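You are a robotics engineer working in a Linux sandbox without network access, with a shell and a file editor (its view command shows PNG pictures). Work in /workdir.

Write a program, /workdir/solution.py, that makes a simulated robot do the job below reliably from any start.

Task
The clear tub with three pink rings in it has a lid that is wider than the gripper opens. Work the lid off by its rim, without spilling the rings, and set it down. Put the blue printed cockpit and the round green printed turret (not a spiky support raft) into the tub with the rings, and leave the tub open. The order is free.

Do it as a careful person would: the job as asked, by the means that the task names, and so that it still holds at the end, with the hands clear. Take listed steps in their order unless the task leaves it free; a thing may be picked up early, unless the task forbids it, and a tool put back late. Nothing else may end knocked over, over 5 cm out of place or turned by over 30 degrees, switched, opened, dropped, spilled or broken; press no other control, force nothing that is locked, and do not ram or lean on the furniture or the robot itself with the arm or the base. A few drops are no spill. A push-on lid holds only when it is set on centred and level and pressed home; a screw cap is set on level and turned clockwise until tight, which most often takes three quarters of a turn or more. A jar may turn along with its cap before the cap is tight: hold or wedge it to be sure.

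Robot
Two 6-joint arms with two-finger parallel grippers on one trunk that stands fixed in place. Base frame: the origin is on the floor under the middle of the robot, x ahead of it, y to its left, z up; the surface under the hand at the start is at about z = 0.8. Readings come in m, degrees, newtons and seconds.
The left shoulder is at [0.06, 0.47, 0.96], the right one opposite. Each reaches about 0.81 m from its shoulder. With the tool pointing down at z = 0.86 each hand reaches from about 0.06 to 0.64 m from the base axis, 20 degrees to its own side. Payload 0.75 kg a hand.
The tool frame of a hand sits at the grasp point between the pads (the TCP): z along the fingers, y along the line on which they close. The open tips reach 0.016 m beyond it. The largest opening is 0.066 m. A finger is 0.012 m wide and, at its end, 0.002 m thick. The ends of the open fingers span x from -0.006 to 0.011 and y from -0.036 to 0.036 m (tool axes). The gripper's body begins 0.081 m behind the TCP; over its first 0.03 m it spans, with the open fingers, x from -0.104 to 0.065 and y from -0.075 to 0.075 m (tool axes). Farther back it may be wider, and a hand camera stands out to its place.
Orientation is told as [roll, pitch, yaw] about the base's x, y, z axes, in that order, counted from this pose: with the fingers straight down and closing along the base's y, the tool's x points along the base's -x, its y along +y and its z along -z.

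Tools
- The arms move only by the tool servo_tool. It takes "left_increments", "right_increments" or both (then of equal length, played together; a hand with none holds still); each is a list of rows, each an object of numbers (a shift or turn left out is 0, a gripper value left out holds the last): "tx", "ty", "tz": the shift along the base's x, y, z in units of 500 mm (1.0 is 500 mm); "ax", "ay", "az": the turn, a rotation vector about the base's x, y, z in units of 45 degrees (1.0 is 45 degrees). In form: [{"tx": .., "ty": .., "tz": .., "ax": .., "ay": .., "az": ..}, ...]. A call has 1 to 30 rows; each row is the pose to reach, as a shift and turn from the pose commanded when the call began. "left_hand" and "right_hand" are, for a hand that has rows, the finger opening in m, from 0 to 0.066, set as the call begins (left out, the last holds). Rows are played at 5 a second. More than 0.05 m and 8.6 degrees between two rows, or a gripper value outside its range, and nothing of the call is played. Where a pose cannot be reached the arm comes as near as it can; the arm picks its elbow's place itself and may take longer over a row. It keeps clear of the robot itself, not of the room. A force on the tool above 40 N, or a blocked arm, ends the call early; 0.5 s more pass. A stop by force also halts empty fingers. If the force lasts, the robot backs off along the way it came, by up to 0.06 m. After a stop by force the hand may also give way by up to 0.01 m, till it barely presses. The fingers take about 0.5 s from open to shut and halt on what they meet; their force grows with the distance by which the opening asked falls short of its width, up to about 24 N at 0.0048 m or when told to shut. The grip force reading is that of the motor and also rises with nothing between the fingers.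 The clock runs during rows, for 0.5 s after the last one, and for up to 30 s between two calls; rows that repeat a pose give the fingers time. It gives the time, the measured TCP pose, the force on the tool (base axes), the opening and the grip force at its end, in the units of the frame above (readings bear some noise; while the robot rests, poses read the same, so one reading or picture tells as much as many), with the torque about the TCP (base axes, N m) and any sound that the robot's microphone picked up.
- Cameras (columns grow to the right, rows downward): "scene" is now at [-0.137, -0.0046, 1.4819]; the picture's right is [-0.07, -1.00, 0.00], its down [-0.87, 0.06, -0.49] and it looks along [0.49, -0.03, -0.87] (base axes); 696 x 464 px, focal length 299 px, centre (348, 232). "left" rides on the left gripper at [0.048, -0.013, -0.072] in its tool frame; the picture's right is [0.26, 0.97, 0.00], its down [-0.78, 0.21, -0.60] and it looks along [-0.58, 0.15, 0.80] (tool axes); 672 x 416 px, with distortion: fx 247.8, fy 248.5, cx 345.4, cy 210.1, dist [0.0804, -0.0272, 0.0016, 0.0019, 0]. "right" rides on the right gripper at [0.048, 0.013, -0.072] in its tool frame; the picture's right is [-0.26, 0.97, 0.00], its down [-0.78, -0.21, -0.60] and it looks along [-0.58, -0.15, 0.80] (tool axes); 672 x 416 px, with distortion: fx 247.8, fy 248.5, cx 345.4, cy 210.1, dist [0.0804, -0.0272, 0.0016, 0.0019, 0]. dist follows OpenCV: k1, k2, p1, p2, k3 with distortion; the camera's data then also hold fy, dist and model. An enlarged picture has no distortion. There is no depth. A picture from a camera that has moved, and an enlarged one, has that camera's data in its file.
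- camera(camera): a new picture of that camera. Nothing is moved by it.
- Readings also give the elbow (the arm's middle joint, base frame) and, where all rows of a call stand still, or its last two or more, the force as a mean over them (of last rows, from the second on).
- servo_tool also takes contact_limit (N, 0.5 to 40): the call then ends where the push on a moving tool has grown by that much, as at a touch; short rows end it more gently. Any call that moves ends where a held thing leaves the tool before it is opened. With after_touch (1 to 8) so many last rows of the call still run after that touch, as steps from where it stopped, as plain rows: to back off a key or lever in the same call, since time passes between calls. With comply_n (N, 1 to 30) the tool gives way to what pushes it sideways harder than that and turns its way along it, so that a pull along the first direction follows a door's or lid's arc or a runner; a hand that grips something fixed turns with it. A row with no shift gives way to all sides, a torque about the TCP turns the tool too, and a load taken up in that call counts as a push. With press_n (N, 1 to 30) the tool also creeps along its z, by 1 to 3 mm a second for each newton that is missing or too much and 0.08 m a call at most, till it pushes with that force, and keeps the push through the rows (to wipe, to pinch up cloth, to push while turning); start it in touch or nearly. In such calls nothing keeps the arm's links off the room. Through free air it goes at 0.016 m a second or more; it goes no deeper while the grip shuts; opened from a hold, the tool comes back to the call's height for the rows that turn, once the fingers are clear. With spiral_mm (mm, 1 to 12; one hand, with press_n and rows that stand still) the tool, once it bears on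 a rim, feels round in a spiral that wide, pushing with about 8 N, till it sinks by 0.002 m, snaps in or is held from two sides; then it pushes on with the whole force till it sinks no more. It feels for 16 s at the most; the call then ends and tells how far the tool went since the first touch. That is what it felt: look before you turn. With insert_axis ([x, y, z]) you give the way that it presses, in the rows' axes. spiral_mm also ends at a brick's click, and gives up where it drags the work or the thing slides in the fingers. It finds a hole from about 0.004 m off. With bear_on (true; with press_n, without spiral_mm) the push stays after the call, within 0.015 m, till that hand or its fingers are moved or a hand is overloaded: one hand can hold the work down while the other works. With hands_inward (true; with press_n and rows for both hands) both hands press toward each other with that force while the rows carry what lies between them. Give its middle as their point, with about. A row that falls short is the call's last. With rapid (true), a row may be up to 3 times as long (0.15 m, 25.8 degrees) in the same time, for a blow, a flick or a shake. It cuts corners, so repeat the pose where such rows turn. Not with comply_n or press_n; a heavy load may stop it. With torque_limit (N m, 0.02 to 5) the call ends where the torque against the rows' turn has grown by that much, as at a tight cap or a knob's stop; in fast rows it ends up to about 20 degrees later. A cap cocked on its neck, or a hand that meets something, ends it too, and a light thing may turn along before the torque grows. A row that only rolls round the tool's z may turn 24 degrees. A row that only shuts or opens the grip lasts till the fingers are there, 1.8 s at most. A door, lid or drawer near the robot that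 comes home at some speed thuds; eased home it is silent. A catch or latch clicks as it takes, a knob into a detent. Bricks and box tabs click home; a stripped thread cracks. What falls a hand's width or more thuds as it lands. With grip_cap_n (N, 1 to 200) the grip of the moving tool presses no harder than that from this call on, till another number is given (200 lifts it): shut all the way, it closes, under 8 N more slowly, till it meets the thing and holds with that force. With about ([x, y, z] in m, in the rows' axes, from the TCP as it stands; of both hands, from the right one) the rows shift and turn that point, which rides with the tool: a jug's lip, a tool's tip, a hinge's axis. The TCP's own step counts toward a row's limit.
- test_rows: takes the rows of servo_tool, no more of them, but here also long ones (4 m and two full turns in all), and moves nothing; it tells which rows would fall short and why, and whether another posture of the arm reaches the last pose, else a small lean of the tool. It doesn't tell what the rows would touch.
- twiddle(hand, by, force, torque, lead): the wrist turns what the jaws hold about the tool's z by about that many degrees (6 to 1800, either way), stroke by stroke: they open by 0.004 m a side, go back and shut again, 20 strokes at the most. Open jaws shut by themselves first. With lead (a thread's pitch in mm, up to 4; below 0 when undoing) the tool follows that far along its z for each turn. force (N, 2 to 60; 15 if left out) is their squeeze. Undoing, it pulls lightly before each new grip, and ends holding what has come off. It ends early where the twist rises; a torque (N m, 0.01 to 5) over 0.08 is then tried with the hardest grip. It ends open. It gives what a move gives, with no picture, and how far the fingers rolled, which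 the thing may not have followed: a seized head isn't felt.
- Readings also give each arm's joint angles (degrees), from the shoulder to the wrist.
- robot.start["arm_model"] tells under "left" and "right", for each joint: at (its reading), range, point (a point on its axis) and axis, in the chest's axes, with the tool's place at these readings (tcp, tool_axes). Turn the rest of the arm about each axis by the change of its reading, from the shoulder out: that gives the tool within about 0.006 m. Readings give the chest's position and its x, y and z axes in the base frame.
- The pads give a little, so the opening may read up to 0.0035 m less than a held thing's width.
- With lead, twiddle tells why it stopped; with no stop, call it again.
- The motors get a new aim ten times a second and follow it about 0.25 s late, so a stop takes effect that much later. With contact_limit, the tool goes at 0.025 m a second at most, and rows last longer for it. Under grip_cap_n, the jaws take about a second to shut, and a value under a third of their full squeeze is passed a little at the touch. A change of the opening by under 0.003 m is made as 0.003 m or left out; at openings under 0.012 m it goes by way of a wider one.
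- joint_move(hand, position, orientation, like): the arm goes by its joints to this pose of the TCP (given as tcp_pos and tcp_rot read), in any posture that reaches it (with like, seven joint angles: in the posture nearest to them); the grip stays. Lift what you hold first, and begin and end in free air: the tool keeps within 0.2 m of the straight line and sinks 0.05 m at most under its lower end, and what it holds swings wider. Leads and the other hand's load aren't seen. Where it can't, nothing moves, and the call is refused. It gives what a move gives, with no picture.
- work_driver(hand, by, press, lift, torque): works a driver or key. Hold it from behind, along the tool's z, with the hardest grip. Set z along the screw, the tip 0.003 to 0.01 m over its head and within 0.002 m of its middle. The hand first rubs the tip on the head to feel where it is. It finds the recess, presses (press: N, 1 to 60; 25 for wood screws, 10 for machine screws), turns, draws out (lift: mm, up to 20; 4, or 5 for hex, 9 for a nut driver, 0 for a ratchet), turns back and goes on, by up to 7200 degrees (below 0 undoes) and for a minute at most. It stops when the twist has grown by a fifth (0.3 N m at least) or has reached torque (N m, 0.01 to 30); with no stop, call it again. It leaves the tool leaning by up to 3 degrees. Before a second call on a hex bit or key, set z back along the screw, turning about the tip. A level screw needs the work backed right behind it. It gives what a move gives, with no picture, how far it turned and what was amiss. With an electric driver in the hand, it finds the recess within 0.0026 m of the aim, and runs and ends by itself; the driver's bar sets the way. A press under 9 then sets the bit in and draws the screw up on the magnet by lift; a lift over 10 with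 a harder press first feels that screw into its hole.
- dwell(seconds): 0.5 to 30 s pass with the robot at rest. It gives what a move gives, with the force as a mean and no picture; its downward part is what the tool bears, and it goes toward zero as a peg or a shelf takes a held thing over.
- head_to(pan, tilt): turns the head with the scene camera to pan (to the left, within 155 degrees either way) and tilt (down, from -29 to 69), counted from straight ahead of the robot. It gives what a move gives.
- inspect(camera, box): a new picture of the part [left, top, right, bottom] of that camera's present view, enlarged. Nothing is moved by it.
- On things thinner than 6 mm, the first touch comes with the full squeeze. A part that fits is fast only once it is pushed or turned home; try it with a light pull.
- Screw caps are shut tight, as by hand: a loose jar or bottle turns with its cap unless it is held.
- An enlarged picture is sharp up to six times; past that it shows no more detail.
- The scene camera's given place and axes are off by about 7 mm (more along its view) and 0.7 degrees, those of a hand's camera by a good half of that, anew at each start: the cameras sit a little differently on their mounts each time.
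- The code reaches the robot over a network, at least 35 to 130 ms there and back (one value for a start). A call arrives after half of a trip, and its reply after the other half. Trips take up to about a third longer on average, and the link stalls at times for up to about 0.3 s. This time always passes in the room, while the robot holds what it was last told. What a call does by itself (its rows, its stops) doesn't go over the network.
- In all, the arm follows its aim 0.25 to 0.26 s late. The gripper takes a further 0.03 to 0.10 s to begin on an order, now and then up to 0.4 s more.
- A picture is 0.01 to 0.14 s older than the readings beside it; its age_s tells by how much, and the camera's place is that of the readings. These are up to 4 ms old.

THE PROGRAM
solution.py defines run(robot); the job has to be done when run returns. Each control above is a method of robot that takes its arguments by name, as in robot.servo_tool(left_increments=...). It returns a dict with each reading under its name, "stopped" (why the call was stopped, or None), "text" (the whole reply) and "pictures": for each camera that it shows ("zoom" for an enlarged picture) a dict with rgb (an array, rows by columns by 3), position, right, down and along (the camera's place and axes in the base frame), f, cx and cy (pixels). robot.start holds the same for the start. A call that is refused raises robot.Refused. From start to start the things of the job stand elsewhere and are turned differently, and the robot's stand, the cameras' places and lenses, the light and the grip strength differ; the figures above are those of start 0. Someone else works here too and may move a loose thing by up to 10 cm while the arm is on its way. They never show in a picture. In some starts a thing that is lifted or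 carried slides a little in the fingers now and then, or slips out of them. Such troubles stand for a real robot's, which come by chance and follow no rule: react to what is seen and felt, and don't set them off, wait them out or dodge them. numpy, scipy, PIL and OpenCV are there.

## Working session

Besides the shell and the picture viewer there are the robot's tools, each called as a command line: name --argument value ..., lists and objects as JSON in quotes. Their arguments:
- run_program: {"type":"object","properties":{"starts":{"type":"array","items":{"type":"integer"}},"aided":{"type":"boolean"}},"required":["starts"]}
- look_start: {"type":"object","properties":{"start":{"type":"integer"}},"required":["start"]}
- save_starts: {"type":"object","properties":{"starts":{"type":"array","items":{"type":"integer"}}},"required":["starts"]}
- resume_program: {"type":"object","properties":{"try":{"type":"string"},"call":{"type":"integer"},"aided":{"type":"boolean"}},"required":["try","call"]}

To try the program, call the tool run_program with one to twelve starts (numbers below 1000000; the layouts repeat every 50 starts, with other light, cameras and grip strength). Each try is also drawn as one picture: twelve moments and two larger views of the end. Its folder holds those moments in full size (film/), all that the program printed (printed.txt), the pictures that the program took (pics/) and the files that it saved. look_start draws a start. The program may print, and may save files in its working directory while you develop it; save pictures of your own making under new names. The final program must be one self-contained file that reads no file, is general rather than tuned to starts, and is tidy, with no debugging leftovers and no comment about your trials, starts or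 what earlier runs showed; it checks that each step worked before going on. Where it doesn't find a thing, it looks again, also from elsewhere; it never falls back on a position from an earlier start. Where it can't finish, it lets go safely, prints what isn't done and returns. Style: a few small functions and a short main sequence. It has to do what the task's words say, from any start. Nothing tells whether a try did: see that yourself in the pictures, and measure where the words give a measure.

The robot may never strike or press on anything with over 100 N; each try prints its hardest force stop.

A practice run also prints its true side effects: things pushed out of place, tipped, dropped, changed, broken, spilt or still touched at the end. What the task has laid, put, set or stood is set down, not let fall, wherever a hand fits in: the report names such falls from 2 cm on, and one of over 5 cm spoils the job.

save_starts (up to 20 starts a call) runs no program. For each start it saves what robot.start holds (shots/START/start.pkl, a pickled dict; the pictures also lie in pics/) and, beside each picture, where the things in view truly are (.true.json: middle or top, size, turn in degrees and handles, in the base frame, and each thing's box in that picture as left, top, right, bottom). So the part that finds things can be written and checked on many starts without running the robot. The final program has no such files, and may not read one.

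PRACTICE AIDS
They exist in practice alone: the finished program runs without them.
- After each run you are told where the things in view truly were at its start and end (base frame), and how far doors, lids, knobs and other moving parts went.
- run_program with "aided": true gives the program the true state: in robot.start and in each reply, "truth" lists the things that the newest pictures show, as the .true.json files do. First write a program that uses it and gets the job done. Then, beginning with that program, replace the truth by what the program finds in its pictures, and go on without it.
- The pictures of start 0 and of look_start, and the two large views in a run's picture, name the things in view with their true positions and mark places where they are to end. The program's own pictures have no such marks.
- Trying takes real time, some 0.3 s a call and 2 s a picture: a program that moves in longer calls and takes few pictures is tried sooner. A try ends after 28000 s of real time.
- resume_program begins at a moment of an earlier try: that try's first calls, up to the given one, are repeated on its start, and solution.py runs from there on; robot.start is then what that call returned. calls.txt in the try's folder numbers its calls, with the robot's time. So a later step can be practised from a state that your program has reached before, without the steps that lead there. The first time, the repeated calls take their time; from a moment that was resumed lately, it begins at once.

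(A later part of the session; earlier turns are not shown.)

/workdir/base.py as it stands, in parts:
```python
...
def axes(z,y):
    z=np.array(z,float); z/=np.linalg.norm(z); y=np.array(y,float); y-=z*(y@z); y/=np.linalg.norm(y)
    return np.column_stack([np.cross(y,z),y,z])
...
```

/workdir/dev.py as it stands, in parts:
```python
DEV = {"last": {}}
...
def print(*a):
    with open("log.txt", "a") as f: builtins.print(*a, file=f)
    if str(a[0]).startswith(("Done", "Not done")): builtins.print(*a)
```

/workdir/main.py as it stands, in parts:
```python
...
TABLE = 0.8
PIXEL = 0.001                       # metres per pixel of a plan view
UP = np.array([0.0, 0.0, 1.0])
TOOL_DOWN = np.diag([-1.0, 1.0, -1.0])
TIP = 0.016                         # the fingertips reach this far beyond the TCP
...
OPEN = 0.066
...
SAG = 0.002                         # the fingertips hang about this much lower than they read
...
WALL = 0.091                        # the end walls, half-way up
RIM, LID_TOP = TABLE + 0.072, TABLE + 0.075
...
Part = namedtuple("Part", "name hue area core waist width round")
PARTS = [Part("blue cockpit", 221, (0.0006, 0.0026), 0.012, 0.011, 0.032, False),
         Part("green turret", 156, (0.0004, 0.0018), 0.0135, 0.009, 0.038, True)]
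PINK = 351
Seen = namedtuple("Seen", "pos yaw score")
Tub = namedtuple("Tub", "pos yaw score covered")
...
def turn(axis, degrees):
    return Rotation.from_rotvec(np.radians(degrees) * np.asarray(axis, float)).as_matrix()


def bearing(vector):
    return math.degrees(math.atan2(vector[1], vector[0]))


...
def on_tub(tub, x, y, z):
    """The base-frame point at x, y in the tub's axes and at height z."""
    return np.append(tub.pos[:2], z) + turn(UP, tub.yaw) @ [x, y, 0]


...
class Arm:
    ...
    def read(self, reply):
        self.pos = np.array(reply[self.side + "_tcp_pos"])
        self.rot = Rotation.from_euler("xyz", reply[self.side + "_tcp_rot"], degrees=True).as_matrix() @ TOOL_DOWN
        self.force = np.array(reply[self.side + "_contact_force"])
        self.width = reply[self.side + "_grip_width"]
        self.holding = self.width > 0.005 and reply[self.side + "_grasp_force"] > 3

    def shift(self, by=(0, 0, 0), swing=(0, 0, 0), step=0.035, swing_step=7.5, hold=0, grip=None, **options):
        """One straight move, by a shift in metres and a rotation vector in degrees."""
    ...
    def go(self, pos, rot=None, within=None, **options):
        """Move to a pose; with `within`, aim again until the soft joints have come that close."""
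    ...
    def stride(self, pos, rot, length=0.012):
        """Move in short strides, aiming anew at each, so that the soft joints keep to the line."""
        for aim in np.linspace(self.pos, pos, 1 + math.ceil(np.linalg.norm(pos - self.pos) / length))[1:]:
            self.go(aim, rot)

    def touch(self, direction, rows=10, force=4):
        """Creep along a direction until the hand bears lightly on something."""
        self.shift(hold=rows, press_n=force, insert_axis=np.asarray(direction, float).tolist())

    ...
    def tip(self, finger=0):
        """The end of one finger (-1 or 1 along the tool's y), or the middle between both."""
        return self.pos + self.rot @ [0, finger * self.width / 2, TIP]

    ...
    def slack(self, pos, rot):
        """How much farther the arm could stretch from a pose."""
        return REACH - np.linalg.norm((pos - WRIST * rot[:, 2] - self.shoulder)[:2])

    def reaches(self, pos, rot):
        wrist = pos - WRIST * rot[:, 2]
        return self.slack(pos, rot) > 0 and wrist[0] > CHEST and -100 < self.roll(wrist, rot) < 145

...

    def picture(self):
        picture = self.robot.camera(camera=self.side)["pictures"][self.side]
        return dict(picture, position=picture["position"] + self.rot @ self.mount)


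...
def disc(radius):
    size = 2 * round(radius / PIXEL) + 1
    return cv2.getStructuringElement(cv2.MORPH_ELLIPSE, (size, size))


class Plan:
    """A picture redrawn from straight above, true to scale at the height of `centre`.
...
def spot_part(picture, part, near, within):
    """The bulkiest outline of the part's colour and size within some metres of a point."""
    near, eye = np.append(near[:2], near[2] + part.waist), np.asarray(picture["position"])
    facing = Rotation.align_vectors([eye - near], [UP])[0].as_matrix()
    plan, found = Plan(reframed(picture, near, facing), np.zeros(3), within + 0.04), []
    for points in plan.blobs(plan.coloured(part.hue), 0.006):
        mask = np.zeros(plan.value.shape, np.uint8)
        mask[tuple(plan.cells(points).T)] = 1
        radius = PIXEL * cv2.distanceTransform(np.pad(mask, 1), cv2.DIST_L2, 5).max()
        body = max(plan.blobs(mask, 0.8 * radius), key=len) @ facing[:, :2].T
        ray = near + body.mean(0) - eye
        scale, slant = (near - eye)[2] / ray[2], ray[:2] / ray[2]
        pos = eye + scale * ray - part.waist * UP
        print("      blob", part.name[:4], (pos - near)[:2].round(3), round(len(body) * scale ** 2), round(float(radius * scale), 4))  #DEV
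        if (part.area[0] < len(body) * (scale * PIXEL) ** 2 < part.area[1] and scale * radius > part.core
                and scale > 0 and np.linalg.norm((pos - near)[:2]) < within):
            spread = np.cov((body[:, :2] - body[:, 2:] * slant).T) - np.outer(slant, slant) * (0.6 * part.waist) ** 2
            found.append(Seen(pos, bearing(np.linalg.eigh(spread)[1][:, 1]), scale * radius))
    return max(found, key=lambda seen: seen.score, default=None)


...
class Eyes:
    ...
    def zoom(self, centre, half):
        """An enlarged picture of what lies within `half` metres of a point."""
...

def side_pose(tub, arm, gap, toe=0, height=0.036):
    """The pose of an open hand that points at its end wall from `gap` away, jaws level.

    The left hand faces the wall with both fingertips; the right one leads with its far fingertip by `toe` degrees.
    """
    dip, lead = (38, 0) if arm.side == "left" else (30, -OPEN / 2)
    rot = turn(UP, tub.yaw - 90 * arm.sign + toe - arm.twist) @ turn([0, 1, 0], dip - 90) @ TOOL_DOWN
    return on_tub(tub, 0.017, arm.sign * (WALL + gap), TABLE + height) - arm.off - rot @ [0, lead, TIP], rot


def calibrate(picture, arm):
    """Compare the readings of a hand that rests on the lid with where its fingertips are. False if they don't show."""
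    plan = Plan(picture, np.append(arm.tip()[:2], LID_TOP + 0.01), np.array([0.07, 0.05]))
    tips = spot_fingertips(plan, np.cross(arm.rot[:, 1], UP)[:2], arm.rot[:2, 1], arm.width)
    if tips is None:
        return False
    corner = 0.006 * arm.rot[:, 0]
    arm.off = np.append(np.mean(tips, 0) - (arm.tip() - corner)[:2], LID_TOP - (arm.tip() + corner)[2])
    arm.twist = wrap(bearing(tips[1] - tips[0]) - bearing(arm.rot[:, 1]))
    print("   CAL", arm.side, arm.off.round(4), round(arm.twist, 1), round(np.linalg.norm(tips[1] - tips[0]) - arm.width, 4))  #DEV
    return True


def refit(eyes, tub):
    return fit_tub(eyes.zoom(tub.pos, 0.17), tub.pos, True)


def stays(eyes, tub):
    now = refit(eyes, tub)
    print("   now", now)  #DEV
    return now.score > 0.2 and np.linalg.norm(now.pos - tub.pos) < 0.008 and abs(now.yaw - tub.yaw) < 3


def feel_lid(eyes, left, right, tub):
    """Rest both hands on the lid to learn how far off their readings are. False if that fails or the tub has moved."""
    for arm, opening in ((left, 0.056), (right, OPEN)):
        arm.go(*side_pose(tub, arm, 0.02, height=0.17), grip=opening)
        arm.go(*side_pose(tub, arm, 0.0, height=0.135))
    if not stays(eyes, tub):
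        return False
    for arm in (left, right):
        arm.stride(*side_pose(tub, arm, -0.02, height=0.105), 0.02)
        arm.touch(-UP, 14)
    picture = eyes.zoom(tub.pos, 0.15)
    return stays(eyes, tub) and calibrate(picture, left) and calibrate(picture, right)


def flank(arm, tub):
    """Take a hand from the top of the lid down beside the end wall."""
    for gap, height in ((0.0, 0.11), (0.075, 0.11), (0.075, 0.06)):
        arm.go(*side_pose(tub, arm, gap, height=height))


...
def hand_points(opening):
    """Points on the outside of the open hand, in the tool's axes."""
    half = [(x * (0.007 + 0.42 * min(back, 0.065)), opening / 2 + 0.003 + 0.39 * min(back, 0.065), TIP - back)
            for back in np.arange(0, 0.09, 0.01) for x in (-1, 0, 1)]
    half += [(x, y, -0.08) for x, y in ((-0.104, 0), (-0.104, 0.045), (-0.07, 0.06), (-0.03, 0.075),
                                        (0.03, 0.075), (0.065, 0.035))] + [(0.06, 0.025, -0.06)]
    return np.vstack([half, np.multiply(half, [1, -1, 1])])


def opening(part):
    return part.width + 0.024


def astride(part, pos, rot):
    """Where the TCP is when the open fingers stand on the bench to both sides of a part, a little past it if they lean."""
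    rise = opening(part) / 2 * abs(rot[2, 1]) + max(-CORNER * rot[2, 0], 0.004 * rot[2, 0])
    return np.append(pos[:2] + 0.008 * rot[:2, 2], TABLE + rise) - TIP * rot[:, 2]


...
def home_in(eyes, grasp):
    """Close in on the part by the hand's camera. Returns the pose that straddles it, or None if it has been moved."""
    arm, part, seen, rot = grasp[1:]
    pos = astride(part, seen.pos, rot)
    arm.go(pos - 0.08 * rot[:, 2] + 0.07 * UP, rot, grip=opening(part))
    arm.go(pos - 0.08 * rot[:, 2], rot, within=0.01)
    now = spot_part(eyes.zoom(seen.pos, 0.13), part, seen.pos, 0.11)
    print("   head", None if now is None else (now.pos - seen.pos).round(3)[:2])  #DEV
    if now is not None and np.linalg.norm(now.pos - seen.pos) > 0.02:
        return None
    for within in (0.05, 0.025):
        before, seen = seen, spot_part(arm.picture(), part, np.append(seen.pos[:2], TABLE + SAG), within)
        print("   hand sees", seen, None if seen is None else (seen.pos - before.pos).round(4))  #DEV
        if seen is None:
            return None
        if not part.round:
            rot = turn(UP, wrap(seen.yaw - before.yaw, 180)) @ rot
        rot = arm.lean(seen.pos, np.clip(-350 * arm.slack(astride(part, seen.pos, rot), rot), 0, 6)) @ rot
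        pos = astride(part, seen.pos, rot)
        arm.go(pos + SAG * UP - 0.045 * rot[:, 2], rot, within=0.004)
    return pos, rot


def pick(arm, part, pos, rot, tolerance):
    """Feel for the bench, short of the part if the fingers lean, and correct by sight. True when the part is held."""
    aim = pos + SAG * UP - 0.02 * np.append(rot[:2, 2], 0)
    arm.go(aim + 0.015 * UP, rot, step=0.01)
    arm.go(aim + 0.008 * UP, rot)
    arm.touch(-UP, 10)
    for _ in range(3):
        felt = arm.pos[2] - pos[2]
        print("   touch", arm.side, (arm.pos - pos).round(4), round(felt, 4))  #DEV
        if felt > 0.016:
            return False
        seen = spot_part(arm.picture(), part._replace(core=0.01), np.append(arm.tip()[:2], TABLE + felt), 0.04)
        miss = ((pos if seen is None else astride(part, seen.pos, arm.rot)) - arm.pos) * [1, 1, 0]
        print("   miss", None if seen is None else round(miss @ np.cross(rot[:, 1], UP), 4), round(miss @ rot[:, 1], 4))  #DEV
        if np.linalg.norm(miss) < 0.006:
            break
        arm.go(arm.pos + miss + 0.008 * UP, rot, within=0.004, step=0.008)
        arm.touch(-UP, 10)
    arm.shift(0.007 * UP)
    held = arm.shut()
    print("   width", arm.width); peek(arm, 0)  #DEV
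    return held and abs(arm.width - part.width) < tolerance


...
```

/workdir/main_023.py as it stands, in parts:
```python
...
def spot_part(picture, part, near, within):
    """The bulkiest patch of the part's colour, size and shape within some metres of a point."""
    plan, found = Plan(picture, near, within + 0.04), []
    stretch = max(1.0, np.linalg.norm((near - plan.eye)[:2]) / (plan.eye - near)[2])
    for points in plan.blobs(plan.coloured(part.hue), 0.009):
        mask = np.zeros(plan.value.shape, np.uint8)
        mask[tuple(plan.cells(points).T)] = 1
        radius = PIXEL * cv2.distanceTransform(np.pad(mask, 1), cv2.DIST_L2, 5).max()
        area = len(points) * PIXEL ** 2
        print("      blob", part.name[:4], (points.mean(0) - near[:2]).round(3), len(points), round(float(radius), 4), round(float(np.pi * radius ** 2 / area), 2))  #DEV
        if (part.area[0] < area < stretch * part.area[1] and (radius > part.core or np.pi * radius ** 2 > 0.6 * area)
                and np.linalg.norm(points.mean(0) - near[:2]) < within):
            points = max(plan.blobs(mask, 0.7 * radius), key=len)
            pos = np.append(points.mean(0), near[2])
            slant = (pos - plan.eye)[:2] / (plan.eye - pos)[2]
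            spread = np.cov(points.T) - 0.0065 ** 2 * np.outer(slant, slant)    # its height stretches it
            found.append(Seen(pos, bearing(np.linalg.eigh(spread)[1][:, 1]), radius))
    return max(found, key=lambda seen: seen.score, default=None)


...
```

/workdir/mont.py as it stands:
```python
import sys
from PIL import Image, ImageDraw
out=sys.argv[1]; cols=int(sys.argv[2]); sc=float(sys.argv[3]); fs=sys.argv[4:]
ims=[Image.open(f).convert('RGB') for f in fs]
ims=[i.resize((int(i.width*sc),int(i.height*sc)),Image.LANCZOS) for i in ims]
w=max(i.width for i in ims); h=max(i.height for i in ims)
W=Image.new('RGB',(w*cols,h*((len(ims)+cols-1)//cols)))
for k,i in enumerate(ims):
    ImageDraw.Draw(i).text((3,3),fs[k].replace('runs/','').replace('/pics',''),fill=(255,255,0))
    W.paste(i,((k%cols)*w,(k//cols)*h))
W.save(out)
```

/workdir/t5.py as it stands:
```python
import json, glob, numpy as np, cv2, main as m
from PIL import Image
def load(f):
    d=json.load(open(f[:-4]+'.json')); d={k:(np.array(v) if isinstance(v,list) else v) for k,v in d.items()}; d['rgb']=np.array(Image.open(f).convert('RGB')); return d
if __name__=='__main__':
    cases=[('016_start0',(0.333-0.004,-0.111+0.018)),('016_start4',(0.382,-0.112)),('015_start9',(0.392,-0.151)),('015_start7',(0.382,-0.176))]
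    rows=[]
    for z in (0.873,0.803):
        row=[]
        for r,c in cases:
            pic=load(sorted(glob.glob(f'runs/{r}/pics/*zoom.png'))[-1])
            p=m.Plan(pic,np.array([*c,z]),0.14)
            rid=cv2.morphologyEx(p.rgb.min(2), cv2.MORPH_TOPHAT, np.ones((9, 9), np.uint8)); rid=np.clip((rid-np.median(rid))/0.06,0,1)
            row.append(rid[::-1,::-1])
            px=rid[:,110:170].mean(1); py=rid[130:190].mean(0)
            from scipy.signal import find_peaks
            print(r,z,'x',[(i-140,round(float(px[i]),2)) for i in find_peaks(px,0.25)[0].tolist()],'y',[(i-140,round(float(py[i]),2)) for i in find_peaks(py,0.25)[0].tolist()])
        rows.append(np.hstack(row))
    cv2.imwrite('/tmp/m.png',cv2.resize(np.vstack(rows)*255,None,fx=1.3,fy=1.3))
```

run_program --starts '[12,66]' --aided true

```text
start 12: the program ran to its end; ended at 710 s after 765 calls; force stops 0; side effects: none; picture: runs/025_start12/film.png
truly, at the start (base frame, m): print tub middle [0.38, -0.15, 0.836], turned -90.0 degrees; printed cockpit middle [0.331, 0.171, 0.812], turned 83.0 degrees; printed turret middle [0.455, 0.218, 0.814], turned -94.0 degrees; print tub lid middle [0.38, -0.15, 0.87], turned -90.0 degrees; printed collar middle [0.343, -0.151, 0.825], turned -91.0 degrees; printed collar middle [0.343, -0.203, 0.825], turned -91.0 degrees; printed collar middle [0.344, -0.099, 0.825], turned -91.0 degrees; support raft middle [0.535, 0.155, 0.81], turned -110.0 degrees; plastic scraper middle [0.598, -0.11, 0.803], turned -15.0 degrees; printed hull middle [0.6, -0.28, 0.815], turned -90.0 degrees; cockpit print middle [0.64, 0.02, 0.918], turned -90.0 degrees; support raft middle [0.535, -0.375, 0.812], turned -50.0 degrees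; turret print middle [0.64, 0.082, 0.921], turned -90.0 degrees; loaded build plate middle [0.64, 0.05, 0.856], turned -90.0 degrees
truly, at the end (base frame, m): print tub middle [0.38, -0.15, 0.836], turned -90.0 degrees; printed cockpit middle [0.331, 0.171, 0.812], turned 83.0 degrees; printed turret middle [0.451, 0.22, 0.814], turned -142.0 degrees; support raft middle [0.535, 0.155, 0.81], turned -110.0 degrees; printed cockpit middle [0.62, 0.26, 0.814], turned -70.0 degrees; steel parts tray middle [0.62, 0.3, 0.81], turned -88.0 degrees; turret print middle [0.64, 0.082, 0.921], turned -90.0 degrees; loaded build plate middle [0.64, 0.05, 0.856], turned -90.0 degrees; cockpit print middle [0.64, 0.02, 0.918], turned -90.0 degrees; support raft middle [0.66, 0.45, 0.808], turned -25.0 degrees; printed collar middle [0.343, -0.203, 0.825], turned -91.0 degrees; printed collar middle [0.344, -0.099, 0.825], turned -91.0 degrees; support raft middle [0.535, -0.375, 0.812], turned -50.0 degrees; print tub lid middle [0.38, -0.15, 0.87], turned -90.0 degrees; masking tape middle [0.54, -0.525, 0.809], turned -90.0 degrees; printed collar middle [0.343, -0.151, 0.825], turned -91.0 degrees
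truly, parts that move: top drawer slides from 0 (shut) to 340 (open) mm: 0 at the start, 0 to 0 on the way, 0 at the end

start 66: the program crashed; ended at 516 s after 587 calls; force stops 1, the hardest at 40 N; side effects: none; picture: runs/025_start66/film.png
truly, at the start (base frame, m): print tub middle [0.38, -0.15, 0.836], turned -90.0 degrees; printed cockpit middle [0.274, 0.18, 0.812], turned -35.0 degrees; printed turret middle [0.365, 0.166, 0.814], turned -99.0 degrees; print tub lid middle [0.38, -0.15, 0.87], turned -90.0 degrees; printed collar middle [0.343, -0.151, 0.825], turned -91.0 degrees; printed collar middle [0.343, -0.203, 0.825], turned -91.0 degrees; printed collar middle [0.344, -0.099, 0.825], turned -91.0 degrees; plastic scraper middle [0.598, -0.109, 0.803], turned -15.0 degrees; printed hull middle [0.6, -0.28, 0.815], turned -90.0 degrees; support raft middle [0.535, -0.375, 0.812], turned -50.0 degrees; support raft middle [0.535, 0.155, 0.81], turned -110.0 degrees; cockpit print middle [0.64, 0.02, 0.918], turned -90.0 degrees; turret print middle [0.64, 0.082, 0.921], turned -90.0 degrees; loaded build plate middle [0.64, 0.05, 0.856], turned -90.0 degrees
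truly, at the end (base frame, m): print tub middle [0.38, -0.15, 0.836], turned -90.0 degrees; printed cockpit middle [0.274, 0.18, 0.812], turned -35.0 degrees; printed turret middle [0.358, 0.17, 0.814], turned -58.0 degrees; support raft middle [0.535, 0.155, 0.81], turned -110.0 degrees; printed collar middle [0.344, -0.099, 0.825], turned -91.0 degrees; printed cockpit middle [0.62, 0.26, 0.814], turned -70.0 degrees; steel parts tray middle [0.62, 0.3, 0.81], turned -88.0 degrees; turret print middle [0.64, 0.082, 0.921], turned -90.0 degrees; loaded build plate middle [0.64, 0.05, 0.856], turned -90.0 degrees; print tub lid middle [0.38, -0.15, 0.87], turned -90.0 degrees; printed collar middle [0.343, -0.151, 0.825], turned -91.0 degrees; printed collar middle [0.343, -0.203, 0.825], turned -91.0 degrees; cockpit print middle [0.64, 0.02, 0.918], turned -90.0 degrees; support raft middle [0.535, -0.375, 0.812], turned -50.0 degrees; masking tape middle [0.54, -0.525, 0.809], turned -90.0 degrees; sponge middle [0.56, -0.61, 0.816]
Traceback (most recent call last):
  File "solution.py", line 877, in run
    rot=arm.lean(seen.pos,lean)@turn(UP,bearing(seen.pos-arm.shoulder))@TOOL_DOWN
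                 ^^^^^^^^
AttributeError: 'NoneType' object has no attribute 'pos'
```

```bash
cd /workdir && grep -h ^RES runs/025_*/log.txt | cut -c5-; tail -22 runs/025_start66/log.txt | cut -c1-190; grep -n "stopped" runs/025_start66/log.txt | cut -c1-100; cd runs/024_start63/pics; ls | grep zoom | head -12 | tr '\n' ' '
```

```text
mount [0.0017 0.0011 0.    ]
lean 0 lift 0.0 bias 12 over 18.2 r 15.7 felt 0 rose 0.0 -0.1 w 0.0312 0.0312 pushed -2.5 slip -2 4
lean 0 lift 0.0 bias 6 over 8.4 r 15.4 felt 1 rose 0.0 -0.4 w 0.0371 0.0371 pushed 0.3 slip -1 3
lean 0 lift 0.0 bias 0 over 4.9 r 15.3 felt 1 rose 0.0 -0.1 w 0.0371 0.0371 pushed -0.3 slip 0 4
lean 0 lift 0.0 bias -6 over 1.3 r 15.0 felt 1 rose 0.0 -0.6 w 0.0363 0.0363 pushed -0.3 slip 1 5
lean 0 lift 0.007 bias 12 over 19.8 r 15.3 felt 1 rose 0.1 -0.4 w 0.0312 0.0312 pushed -1.7 slip -2 3
lean 0 lift 0.007 bias 6 over 7.7 r 15.3 felt 1 rose 0.0 0.2 w 0.0367 0.0367 pushed -1.4 slip 1 1
lean 0 lift 0.007 bias 0 over 1.1 r 15.0 felt 1 rose 0.0 0.3 w 0.0347 0.0347 pushed 0.5 slip -1 1
lean 0 lift 0.007 bias -6 over -1.0 r 15.2 felt 1 rose 0.0 -0.4 w 0.0351 0.0351 pushed 0.3 slip 1 4
lean 20 lift 0.0 bias 18 over 24.0 r 14.9 felt 0 rose 0.0 -0.9 w 0.0 0.0 pushed -88.2 slip 0 0
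lean 20 lift 0.0 bias 12 over 16.7 r 15.1 felt 0 rose 0.0 -0.4 w 0.0308 0.0308 pushed -5.1 slip -1 7
lean 20 lift 0.0 bias 6 over 12.2 r 15.0 felt 0 rose 0.0 -0.4 w 0.0359 0.0359 pushed -0.6 slip -1 6
lean 20 lift 0.0 bias 0 over 7.8 r 14.7 felt 0 rose 0.0 -0.4 w 0.0351 0.0351 pushed 1.7 slip 0 14
lean 20 lift 0.007 bias 18 over 20.2 r 14.9 felt 0 rose 0.1 0.0 w 0.0 0.0 pushed -21.3 slip 0 0
lean 20 lift 0.007 bias 12 over 13.1 r 14.7 felt 0 rose -0.2 0.0 w 0.0355 0.0355 pushed -0.3 slip 0 2
lean 20 lift 0.007 bias 6 over 4.2 r 14.3 felt 0 rose 0.0 -0.3 w 0.0355 0.0355 pushed 0.0 slip -1 2
lean 20 lift 0.007 bias 0 over 2.7 r 14.7 felt 0 rose -0.3 -0.6 w 0.0347 0.0347 pushed -0.3 slip 0 1
lean 40 lift 0.0 bias 18 over 26.8 r 13.7 felt -1 rose 0.0 -0.9 w 0.0265 0.0261 pushed -3.6 slip -2 4
lean 40 lift 0.0 bias 12 over 13.3 r 13.9 felt -1 rose 0.0 -0.6 w 0.0355 0.0355 pushed 0.3 slip 0 3
lean 40 lift 0.0 bias 6 over 6.9 r 14.4 felt -1 rose 0.0 -0.5 w 0.0355 0.0355 pushed 0.6 slip 0 3
lean 40 lift 0.0 bias 0 over 7.1 r 13.5 felt -1 rose 0.0 -0.6 w 0.0355 0.0355 pushed 1.6 slip 1 6
lean 40 lift 0.007 bias 18 over 24.7 r 14.0 felt -1 rose -0.2 -0.3 w 0.0289 0.0285 pushed -1.4 slip -2 4
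lean 40 lift 0.007 bias 12 over 14.3 r 14.2 felt -1 rose -0.2 -0.3 w 0.0355 0.0355 pushed -0.3 slip -1 2
lean 40 lift 0.007 bias 6 over 8.1 r 14.0 felt -1 rose -0.2 -0.3 w 0.0355 0.0355 pushed -0.3 slip 0 2
lean 40 lift 0.007 bias 0 over 5.7 r 13.7 felt -1 rose -0.2 -0.5 w 0.0355 0.0355 pushed 0.5 slip 1 3
mount [0.0037 0.0018 0.    ]
lean 0 lift 0.0 bias 12 over 20.3 r 15.4 felt 1 rose 0.0 -0.5 w 0.0315 0.0315 pushed 0.0 slip -1 5
lean 0 lift 0.0 bias 6 over 4.5 r 15.6 felt 0 rose 0.0 0.0 w 0.0368 0.0368 pushed 0.0 slip -1 2
lean 0 lift 0.0 bias 0 over -1.2 r 15.1 felt 0 rose 0.0 -0.3 w 0.0352 0.0352 pushed 0.0 slip 0 2
lean 0 lift 0.0 bias -6 over -7.2 r 15.2 felt 0 rose 0.0 -0.5 w 0.0 0.0 pushed 9.9 slip 0 0
lean 0 lift 0.007 bias 12 over 14.8 r 16.6 felt 0 rose 0.0 0.1 w 0.0361 0.0361 pushed 0.0 slip -1 2
lean 0 lift 0.007 bias 6 over 4.9 r 16.0 felt 0 rose 0.2 0.3 w 0.0368 0.0368 pushed -0.7 slip -1 1
lean 0 lift 0.007 bias 0 over -2.2 r 16.4 felt 0 rose 0.1 0.3 w 0.0322 0.0322 pushed -1.4 slip 0 0
lean 0 lift 0.007 bias -6 over -6.8 r 16.0 felt 0 rose 0.0 0.1 w 0.0 0.0 pushed 7.8 slip 0 0
lean 20 lift 0.0 bias 18 over 18.5 r 16.0 felt -2 rose 0.0 -0.9 w 0.0317 0.0315 pushed -1.4 slip 0 5
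lean 20 lift 0.0 bias 12 over 10.8 r 15.6 felt -3 rose 0.0 0.1 w 0.0359 0.0359 pushed -0.0 slip 0 2
lean 20 lift 0.0 bias 6 over 8.0 r 15.3 felt -3 rose 0.0 0.1 w 0.0363 0.0363 pushed 0.7 slip 0 1
lean 20 lift 0.0 bias 0 over 1.8 r 14.8 felt -3 rose 0.0 -0.2 w 0.035 0.035 pushed 0.0 slip 0 1
lean 20 lift 0.007 bias 18 over 19.7 r 16.0 felt -3 rose -0.2 -0.1 w 0.0322 0.0322 pushed 0.0 slip 0 2
lean 20 lift 0.007 bias 12 over 12.5 r 15.9 felt -3 rose 0.0 -0.2 w 0.0363 0.0363 pushed -0.7 slip 0 1
lean 20 lift 0.007 bias 6 over 7.3 r 15.4 felt -3 rose -0.1 -0.5 w 0.0366 0.0366 pushed -0.7 slip 0 1
lean 20 lift 0.007 bias 0 over 1.9 r 15.0 felt -3 rose -0.1 0.0 w 0.035 0.035 pushed -0.0 slip 0 1
lost
lost
lost
lost
lost
lost
lean 40 lift 0.007 bias 6 over 11.5 r 13.8 felt -6 rose -0.3 -0.6 w 0.0361 0.0361 pushed -0.7 slip 0 5
# l 504.4 [0.3636, 0.1866, 0.8217] [0.0, -40.7, -44.7] F [2.4, -3.0, 7.5] w 0.0361 33.1 J [42, 15, 0, 135, -8, -11, 6]
# l 506.8 [0.3643, 0.1845, 0.8109] [-0.4, -41.6, -44.2] F [-0.1, -0.2, 6.0] w 0.0361 32.8 J [42, 18, 0, 135, -7, -14, 5]
# l 508.0 [0.3688, 0.1901, 0.811] [-1.3, -41.3, -42.3] F [5.8, 0.7, -1.2] w 0.0612 0.0 J [41, 18, 0, 135, -8, -14, 7]
# l 509.5 [0.3473, 0.2003, 0.8565] [0.0, -38.7, -45.5] F [9.8, -5.7, -5.9] w 0.0621 0.1 J [42, 6, 0, 137, -48, -3, 46]
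   >> 509.5 left hand out of reach, approached as far as the arm can: row 2 (row 2: the arm can't take that pose from this posture; short by 0.007 m and 0.0 degrees)
      TRUE [(' turret', [0.358, 0.17, 0.814], -58.0, 0)]
      blob gree [-0.003 -0.001] 727 0.012
# l 510.4 [0.3473, 0.2021, 0.8593] [0.6, -38.6, -45.6] F [9.6, -4.5, -6.5] w 0.0621 0.0 J [42, 5, 0, 138, -55, -2, 52]
   >> 510.4 left hand out of reach, approached as far as the arm can: row 1 (row 1: the arm can't take that pose from this posture; short by 0.015 m and 0.0 degrees)
# l 511.3 [0.3468, 0.2021, 0.8614] [0.7, -38.7, -45.6] F [7.8, -2.4, -4.8] w 0.0621 0.1 J [42, 5, 0, 138, -57, -2, 54]
   >> 511.3 left hand out of reach, approached as far as the arm can: row 1 (row 1: the arm can't take that pose from this posture; short by 0.016 m and 0.0 degrees)
# l 512.1 [0.3475, 0.2019, 0.8638] [0.7, -39.0, -45.5] F [9.7, -3.9, -4.9] w 0.0621 0.1 J [42, 4, 0, 138, -59, -2, 57]
   >> 512.1 left hand out of reach, approached as far as the arm can: row 1 (row 1: the arm can't take that pose from this posture; short by 0.017 m and 0.0 degrees)
# l 512.9 [0.3478, 0.2017, 0.866] [0.8, -39.2, -45.5] F [9.6, -4.9, -5.4] w 0.0621 0.1 J [42, 4, 0, 138, -63, -1, 60]
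   >> 512.9 left hand out of reach, approached as far as the arm can: row 1 (row 1: the arm can't take that pose from this posture; short by 0.016 m and 0.0 degrees)
# l 513.7 [0.3482, 0.2019, 0.8681] [0.9, -39.5, -45.7] F [10.5, -7.9, -4.1] w 0.0621 0.0 J [42, 4, 0, 138, -70, -1, 67]
   >> 513.7 left hand out of reach, approached as far as the arm can: row 1 (row 1: the arm can't take that pose from this posture; short by 0.015 m and 0.0 degrees)
# l 515.0 [0.3482, 0.2017, 0.8696] [0.8, -39.6, -45.5] F [9.7, -9.1, -5.2] w 0.066 0.0 J [42, 3, 0, 138, -74, -1, 71]
   >> 515.0 left hand out of reach, approached as far as the arm can: row 1 (row 1: the arm can't take that pose from this posture; short by 0.031 m and 6.0 degrees)
      blob gree [ 0.003 -0.002] 764 0.0122
      blob gree [ 0.001 -0.001] 909 0.0112
   part green turret [None, None]
642:   >> 474.3 stopped in row 2 (left hand): the force on the tool passed its limit at 40 N (the re
006_zoom.json 006_zoom.png 013_zoom.json 013_zoom.png 022_zoom.json 022_zoom.png 023_zoom.json 023_zoom.png 031_zoom.json 031_zoom.png 041_zoom.json 041_zoom.png 
```

```bash
cd /workdir && grep -h "CAL right" runs/02[234]_*/log.txt | awk '{printf "%s %s %s %s %s %s | ", $3,$4,$5,$6,$7,$8}'; echo; grep -h "CAL left" runs/02[34]_*/log.txt | awk '{printf "%s %s %s %s %s %s | ", $3,$4,$5,$6,$7,$8}'; echo; grep -B3 "hand sees None" runs/024_start63/log.txt runs/025_start66/log.txt -h | grep blob | head -20; cd runs/024_start63/pics; ls | grep zoom.png | head -9 | tr '\n' ' '; python ../../../mont.py /tmp/a.png 2 1.25 022_zoom.png $(ls | grep zoom.png | sed -n 8p)
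```

```text
[-0.0132 0.0149 -0.0122] 3.4 0.0047  | [-0.0114 0.0059 -0.0025] -0.3 0.0  | [-0.0021 -0.0036 -0.0027] 1.3 0.0031  | [-0.0165 0.0043 -0.0188] 8.6 0.0056  | [-0.0348 -0.0075 -0.0106] 3.9 0.0015  | [-0.0053 0.0003 -0.0068] -1.4 0.0017  | [-0.0112 0.0003 0.0003] 1.3 0.0013  | [ 0.004 0.0058 -0.0058] 3.5 0.0044 | [-0.0009 0.0069 -0.0101] 1.0 0.0007  | [ 0.0099 -0.0181 0.0008] -6.1 0.0006 | [-0.0211 0.0042 -0.0079] 2.8 0.0015  | [-0.0325 0.0002 -0.0196] 7.9 0.0011  | [-0.0164 0.0039 -0.0192] 8.1 0.0065  | [-0.0013 0.0069 -0.0097] 1.0 0.0013  | [ 0.0042 -0.0091 -0.008 ] 2.6 | [-0.006 -0.0006 0.0001] -1.0 -0.0036  | [-0.0292 -0.0076 -0.0195] 7.1 0.0018  | [-0.0004 -0.0041 -0.0059] 0.9 0.003  | [-0.0056 0.0019 -0.0038] -2.0 0.0036  | [-0.0351 0.0074 -0.0183] 8.8 0.0035  | [-0.0336 0.0034 -0.0108] 3.3 -0.0001  | [-0.0108 0.0018 -0.0136] 0.5 0.0022  | [-0.0093 -0.0186 -0.0066] 0.5 0.0014  | [-0.0327 0.0003 -0.0194] 7.8 0.0015  | [-0.0039 -0.0001 -0.0038] -2.1 0.0027  | [-0.0243 0.0039 -0.0197] 7.5 0.0015  | [-0.0164 0.0044 -0.0196] 8.8 0.0067  | [-0.0295 -0.0076 -0.0195] 7.3 0.0023  | [-0.0359 0.0074 -0.0178] 9.2 0.0022  | [ 0.0337 0.016 -0.0194] 13.9 0.0022 | [-0.0373 0.0094 -0.0106] 15.3 0.0004  | [-0.0347 0.014 -0.0189] 8.3 0.0057  | [-0.0332 0.0004 -0.0194] 7.9 0.002  | 
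[0.0206 0.0073 0.0074] 4.2 0.0  | [ 0.0132 0.0172 -0.0033] -0.7 0.0054 | [ 0.0171 0.0008 -0.0007] 0.2 0.0026 | [0.0001 0.0152 0.0034] 0.3 0.0054  | [ 0.0051 0.0003 -0.005 ] -1.6 | [ 0.0079 0.0053 -0.0044] 6.1 -0.0036 | [-0.0057 0.0152 0.0005] -2.5 0.0037  | [0.0017 0.0078 0.0074] 4.6 -0.0002  | [-0.0142 0.0022 -0.0038] -1.1 0.0024  | [ 0.0043 0.0098 -0.0031] -1.0 0.0059 | [ 0.0064 -0.0063 0.004 ] 3.3 | [-0.0004 0.0078 -0.0046] -1.7 0.0014  | [-0.0057 0.0128 0.0001] -1.9 0.0037  | [ 0.0081 0.0122 -0.0046] -0.8 0.0034 | [0.0204 0.0073 0.0074] 4.2 0.0004  | [ 0.0053 0.0003 -0.005 ] -1.6 | [0.0019 0.0079 0.0072] 4.7 -0.0006  | [0.0017 0.0083 0.0076] 3.7 -0.0004  | [0.0009 0.0084 0.0077] 4.2 -0.0006  | [-0.0003 0.0083 0.0089] 4.1 -0.0001  | [-0.0006 0.0079 -0.0046] -1.4 0.0019  | 
      blob gree [-0.001  0.   ] 978 0.017
      blob gree [0.    0.004] 733 0.0134
      blob gree [-0.012  0.011] 119 0.0061
      blob gree [-0.013  0.009] 191 0.0063
      blob gree [0.003 0.007] 575 0.013
      blob gree [0.003 0.008] 582 0.0133
      blob gree [0.004 0.009] 602 0.0128
      blob gree [0.005 0.01 ] 548 0.0132
      blob gree [0.003 0.008] 598 0.0128
      blob gree [-0.004  0.   ] 567 0.0131
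006_zoom.png 013_zoom.png 022_zoom.png 023_zoom.png 031_zoom.png 041_zoom.png 048_zoom.png 057_zoom.png 058_zoom.png 
```

View /tmp/a.png

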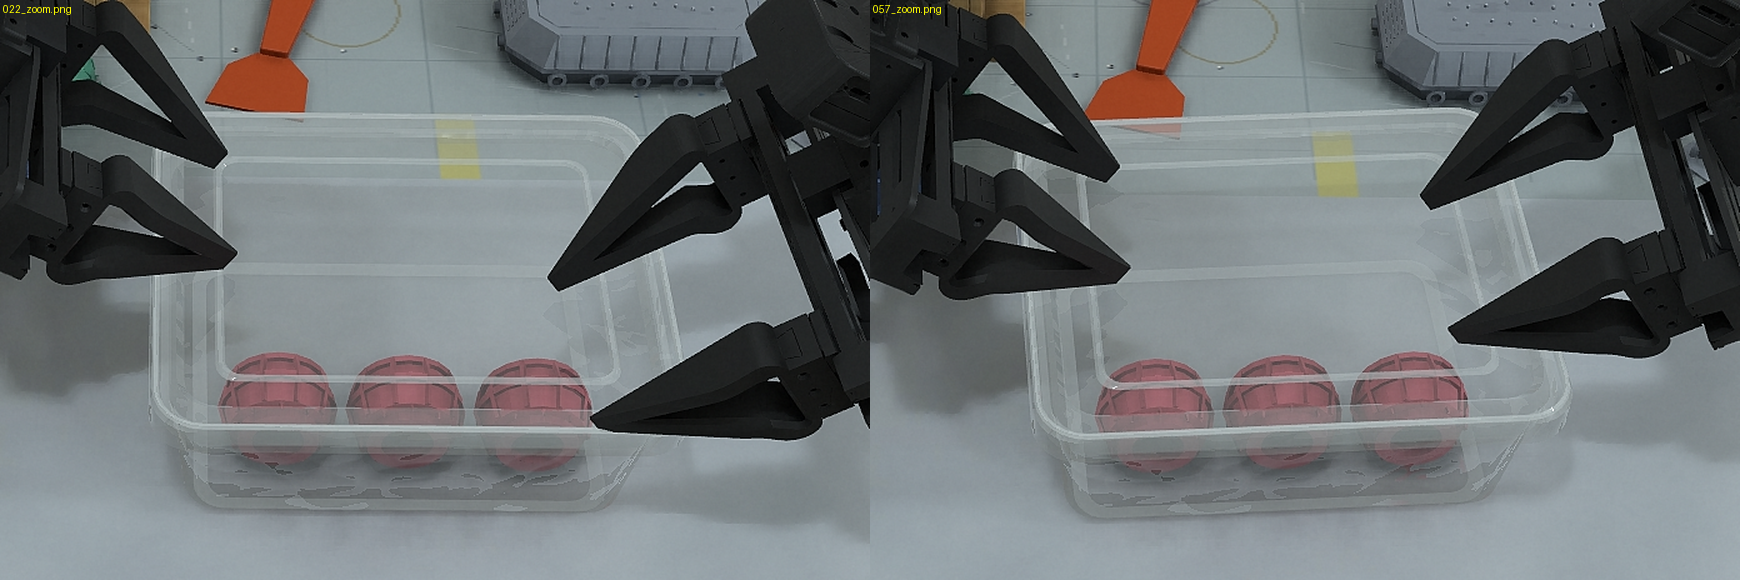

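```bash
cd /workdir && python - <<'E'
s=open('main.py').read()
def rep(a,b,n=1):
    global s
    assert s.count(a)==n,(s.count(a),a)
    s=s.replace(a,b)
def block(start,end,new):
    global s
    i=s.index(start); j=s.index(end,i) if end else len(s)
    s=s[:i]+new+s[j:]
rep('0.0135, 0.009, 0.038','0.0135, 0.006, 0.038')
rep('0.012, 0.011, 0.032','0.012, 0.01, 0.032')
rep('(0.6 * part.waist) ** 2','0.0065 ** 2')
rep('''            found.append(Seen(pos, bearing(np.linalg.eigh(spread)[1][:, 1]), scale * radius))''',
'''            found.append(Seen(pos, bearing(np.linalg.eigh(spread)[1][:, 1]), scale * radius - 0.1 * away))''')
rep('''        print("      blob", part.name[:4]''','''        away = np.linalg.norm((pos - near)[:2])
        print("      blob", part.name[:4]''')
rep('''        if (part.area[0] < len(body) * (scale * PIXEL) ** 2 < part.area[1] and scale * radius > part.core
                and scale > 0 and np.linalg.norm((pos - near)[:2]) < within):''','''        if part.area[0] < len(body) * (scale * PIXEL) ** 2 < part.area[1] and scale * radius > part.core and away < within:''')
rep('''        return self.slack(pos, rot) > 0 and wrist[0]''','''        return 0 < self.slack(pos, rot) < 0.29 and wrist[0]''')
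rep('''    def picture(self):
        picture = self.robot.camera(camera=self.side)["pictures"][self.side]
        return dict(picture, position=picture["position"] + self.rot @ self.mount)
''','''    def spot(self, part, near, within):
        """The part in a new picture of the hand's camera, which judges sizes less surely than the head's."""
        picture = self.robot.camera(camera=self.side)["pictures"][self.side]
        picture = dict(picture, position=picture["position"] + self.rot @ self.mount)
        return spot_part(picture, part._replace(core=0.0105), near, within)
''')
rep('spot_part(arm.picture(), part, np.append(seen.pos[:2], TABLE + SAG), within)','arm.spot(part, np.append(seen.pos[:2], TABLE + SAG), within)')
rep('spot_part(arm.picture(), part._replace(core=0.01), np.append(arm.tip()[:2], TABLE + felt), 0.04)','arm.spot(part, np.append(arm.tip()[:2], TABLE + felt), 0.04)')
rep('if np.linalg.norm(miss) < 0.006:','if np.linalg.norm(miss) < 0.005:')
rep('return part.width + 0.024','return part.width + 0.022')
rep('np.append(pos[:2] + 0.008 * rot[:2, 2], TABLE + rise)','np.append(pos[:2] + rot[:2] @ [-0.005, 0, 0.008], TABLE + rise)')
rep('''(0.03, 0.075), (0.065, 0.035))] + [(0.06, 0.025, -0.06)]''','''(0.03, 0.075), (0.065, 0.035))]
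    half += [(0.06, 0.025, -0.06), (0.04, 0.01, -0.05), (0.03, 0.01, -0.025)]''')
rep('"""Points on the outside of the open hand, in the tool\'s axes."""','"""Points on the outside of the open hand and on its camera\'s line of sight, in the tool\'s axes."""')
rep('''    plan = Plan(picture, np.append(arm.tip()[:2], LID_TOP + 0.01), np.array([0.07, 0.05]))
''','''    plan = Plan(picture, on_tub(tub, -0.01, arm.sign * 0.07, LID_TOP + 0.01), np.array([0.085, 0.05]))
''')
rep('def calibrate(picture, arm):','def calibrate(picture, tub, arm):')
block('def stays(','def flank(','''def stays(eyes, tub, within=0.008):
    now = refit(eyes, tub)
    print("   now", now)  #DEV
    return now.score > 0.2 and np.linalg.norm(now.pos - tub.pos) < within


def feel_lid(eyes, left, right, tub):
    """Rest both hands on the lid to learn how far off their readings are. False if that fails or the tub has moved."""
    for arm, opening in ((left, 0.056), (right, OPEN)):
        arm.go(*side_pose(tub, arm, 0.02, height=0.17, x=0.01), grip=opening)
        arm.go(*side_pose(tub, arm, 0.0, height=0.135, x=0.01))
    if not stays(eyes, tub):
        return False
    for arm in (left, right):
        arm.stride(*side_pose(tub, arm, -0.02, height=0.105, x=0.01), 0.02)
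        arm.touch(-UP, 14)
    picture = eyes.zoom(tub.pos, 0.15)
    return stays(eyes, tub, 0.015) and calibrate(picture, tub, left) and calibrate(picture, tub, right)


''')
block('def side_pose(','def calibrate(','''def side_pose(tub, arm, gap, toe=0, height=0.036, x=None):
    """The pose of an open hand that points at its end wall from `gap` away, jaws level, their middle at x.

    The left hand faces the wall with both fingertips; the right one leads with its far fingertip by `toe` degrees.
    """
    dip, middle = (38, 0.017) if arm.side == "left" else (30, -0.016)
    rot = turn(UP, tub.yaw - 90 * arm.sign + toe - arm.twist) @ turn([0, 1, 0], dip - 90) @ TOOL_DOWN
    back = gap + OPEN / 2 * math.sin(math.radians(toe))
    tips = on_tub(tub, middle if x is None else x, arm.sign * (WALL + back), TABLE + height)
    return tips - arm.off - TIP * rot[:, 2], rot


''')
rep('''    for gap, height in ((0.0, 0.11), (0.075, 0.11), (0.075, 0.06)):
''','''    arm.shift(0.035 * UP)
    for gap, height in ((0.075, 0.11), (0.075, 0.06)):
''')
rep('''    if not stays(eyes, tub):
        return
    left.stride''','''    if not stays(eyes, tub, 0.025):
        return
    tub = refit(eyes, tub)
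    left.stride''')
open('main.py','w').write(s)
E
python - <<'E'
import sys; sys.path.insert(0,'/workdir')
import numpy as np, main as a, main_023 as b
class A: side='right'; sign=-1; off=np.array([-0.03,0.005,-0.01]); twist=8.0
t=a.Tub(np.array([0.4,-0.1,0.874]),2.0,0,True)
for tw in (0,8):
  A.twist=tw
  for toe in (0,4.5):
    print(tw,toe,(a.side_pose(t,A,0.01,toe)[0]-b.side_pose(t,A,0.01,toe)[0]).round(4))
E
```

```text
0 0 [-0. -0.  0.]
0 4.5 [-0.0001 -0.      0.    ]
8 0 [-0.0002 -0.0046  0.    ]
8 4.5 [ 0.0001 -0.0046  0.    ]
```

```bash
cd /workdir && python - <<'E'
s=open('main.py').read()
def rep(a,b,n=1):
    global s
    assert s.count(a)==n,(s.count(a),a)
    s=s.replace(a,b)
rep('''def calibrate(picture, tub, arm):''','''def calibrate(pictures, tub, arm):''')
rep('''    plan = Plan(picture, on_tub(tub, -0.01, arm.sign * 0.07, LID_TOP + 0.01), np.array([0.085, 0.05]))
''','''    middle = on_tub(tub, 0, arm.sign * 0.07, LID_TOP + 0.01)
    before, plan = (Plan(picture, middle, np.array([0.09, 0.05])) for picture in pictures)
    plan.value[cv2.erode(before.value, disc(0.003)) < 0.6] = 1      # what was dark already is no finger
''')
rep('''    picture = eyes.zoom(tub.pos, 0.15)
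    return stays(eyes, tub, 0.015) and calibrate(picture, tub, left) and calibrate(picture, tub, right)
''','''    pictures = eyes.view, eyes.zoom(tub.pos, 0.15)
    return stays(eyes, tub, 0.015) and calibrate(pictures, tub, left) and calibrate(pictures, tub, right)
''')
open('main.py','w').write(s)
E
cat > /tmp/q.py <<'E'
import sys; sys.path.insert(0,'/workdir')
import numpy as np, cv2, glob, main as m
from t5 import load
d='/workdir/runs/024_start63/pics/'
print(sorted(f[-13:-4] for f in glob.glob(d+'0*scene.png')))
out=[]
for sc,z,c in ((sorted(glob.glob(d+'0[34]*scene.png'))[-1],'057_zoom.png',(0.432,-0.099)),):
    mid=np.array([c[0]+0.04,c[1]-0.07,0.885])
    b,p=(m.Plan(load(f),mid,np.array([0.12,0.06])) for f in (sc,d+z))
    dark=(p.value<0.45)&(p.saturation<0.35)&(p.value>0); ig=cv2.erode(b.value,m.disc(0.003))<0.6
    out+= [np.clip(p.rgb[...,::-1],0,1),np.clip(b.rgb[...,::-1],0,1),np.dstack([dark&~ig,dark,ig])]
cv2.imwrite('/tmp/a.png',cv2.resize(np.hstack(out)[::-1]*255,None,fx=2.5,fy=2.5))
E
python /tmp/q.py
```

```text
['000_scene', '002_scene', '005_scene', '040_scene'][ WARN:0@0.302] global loadsave.cpp:1063 imwrite_ Unsupported depth image for selected encoder is fallbacked to CV_8U.
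```

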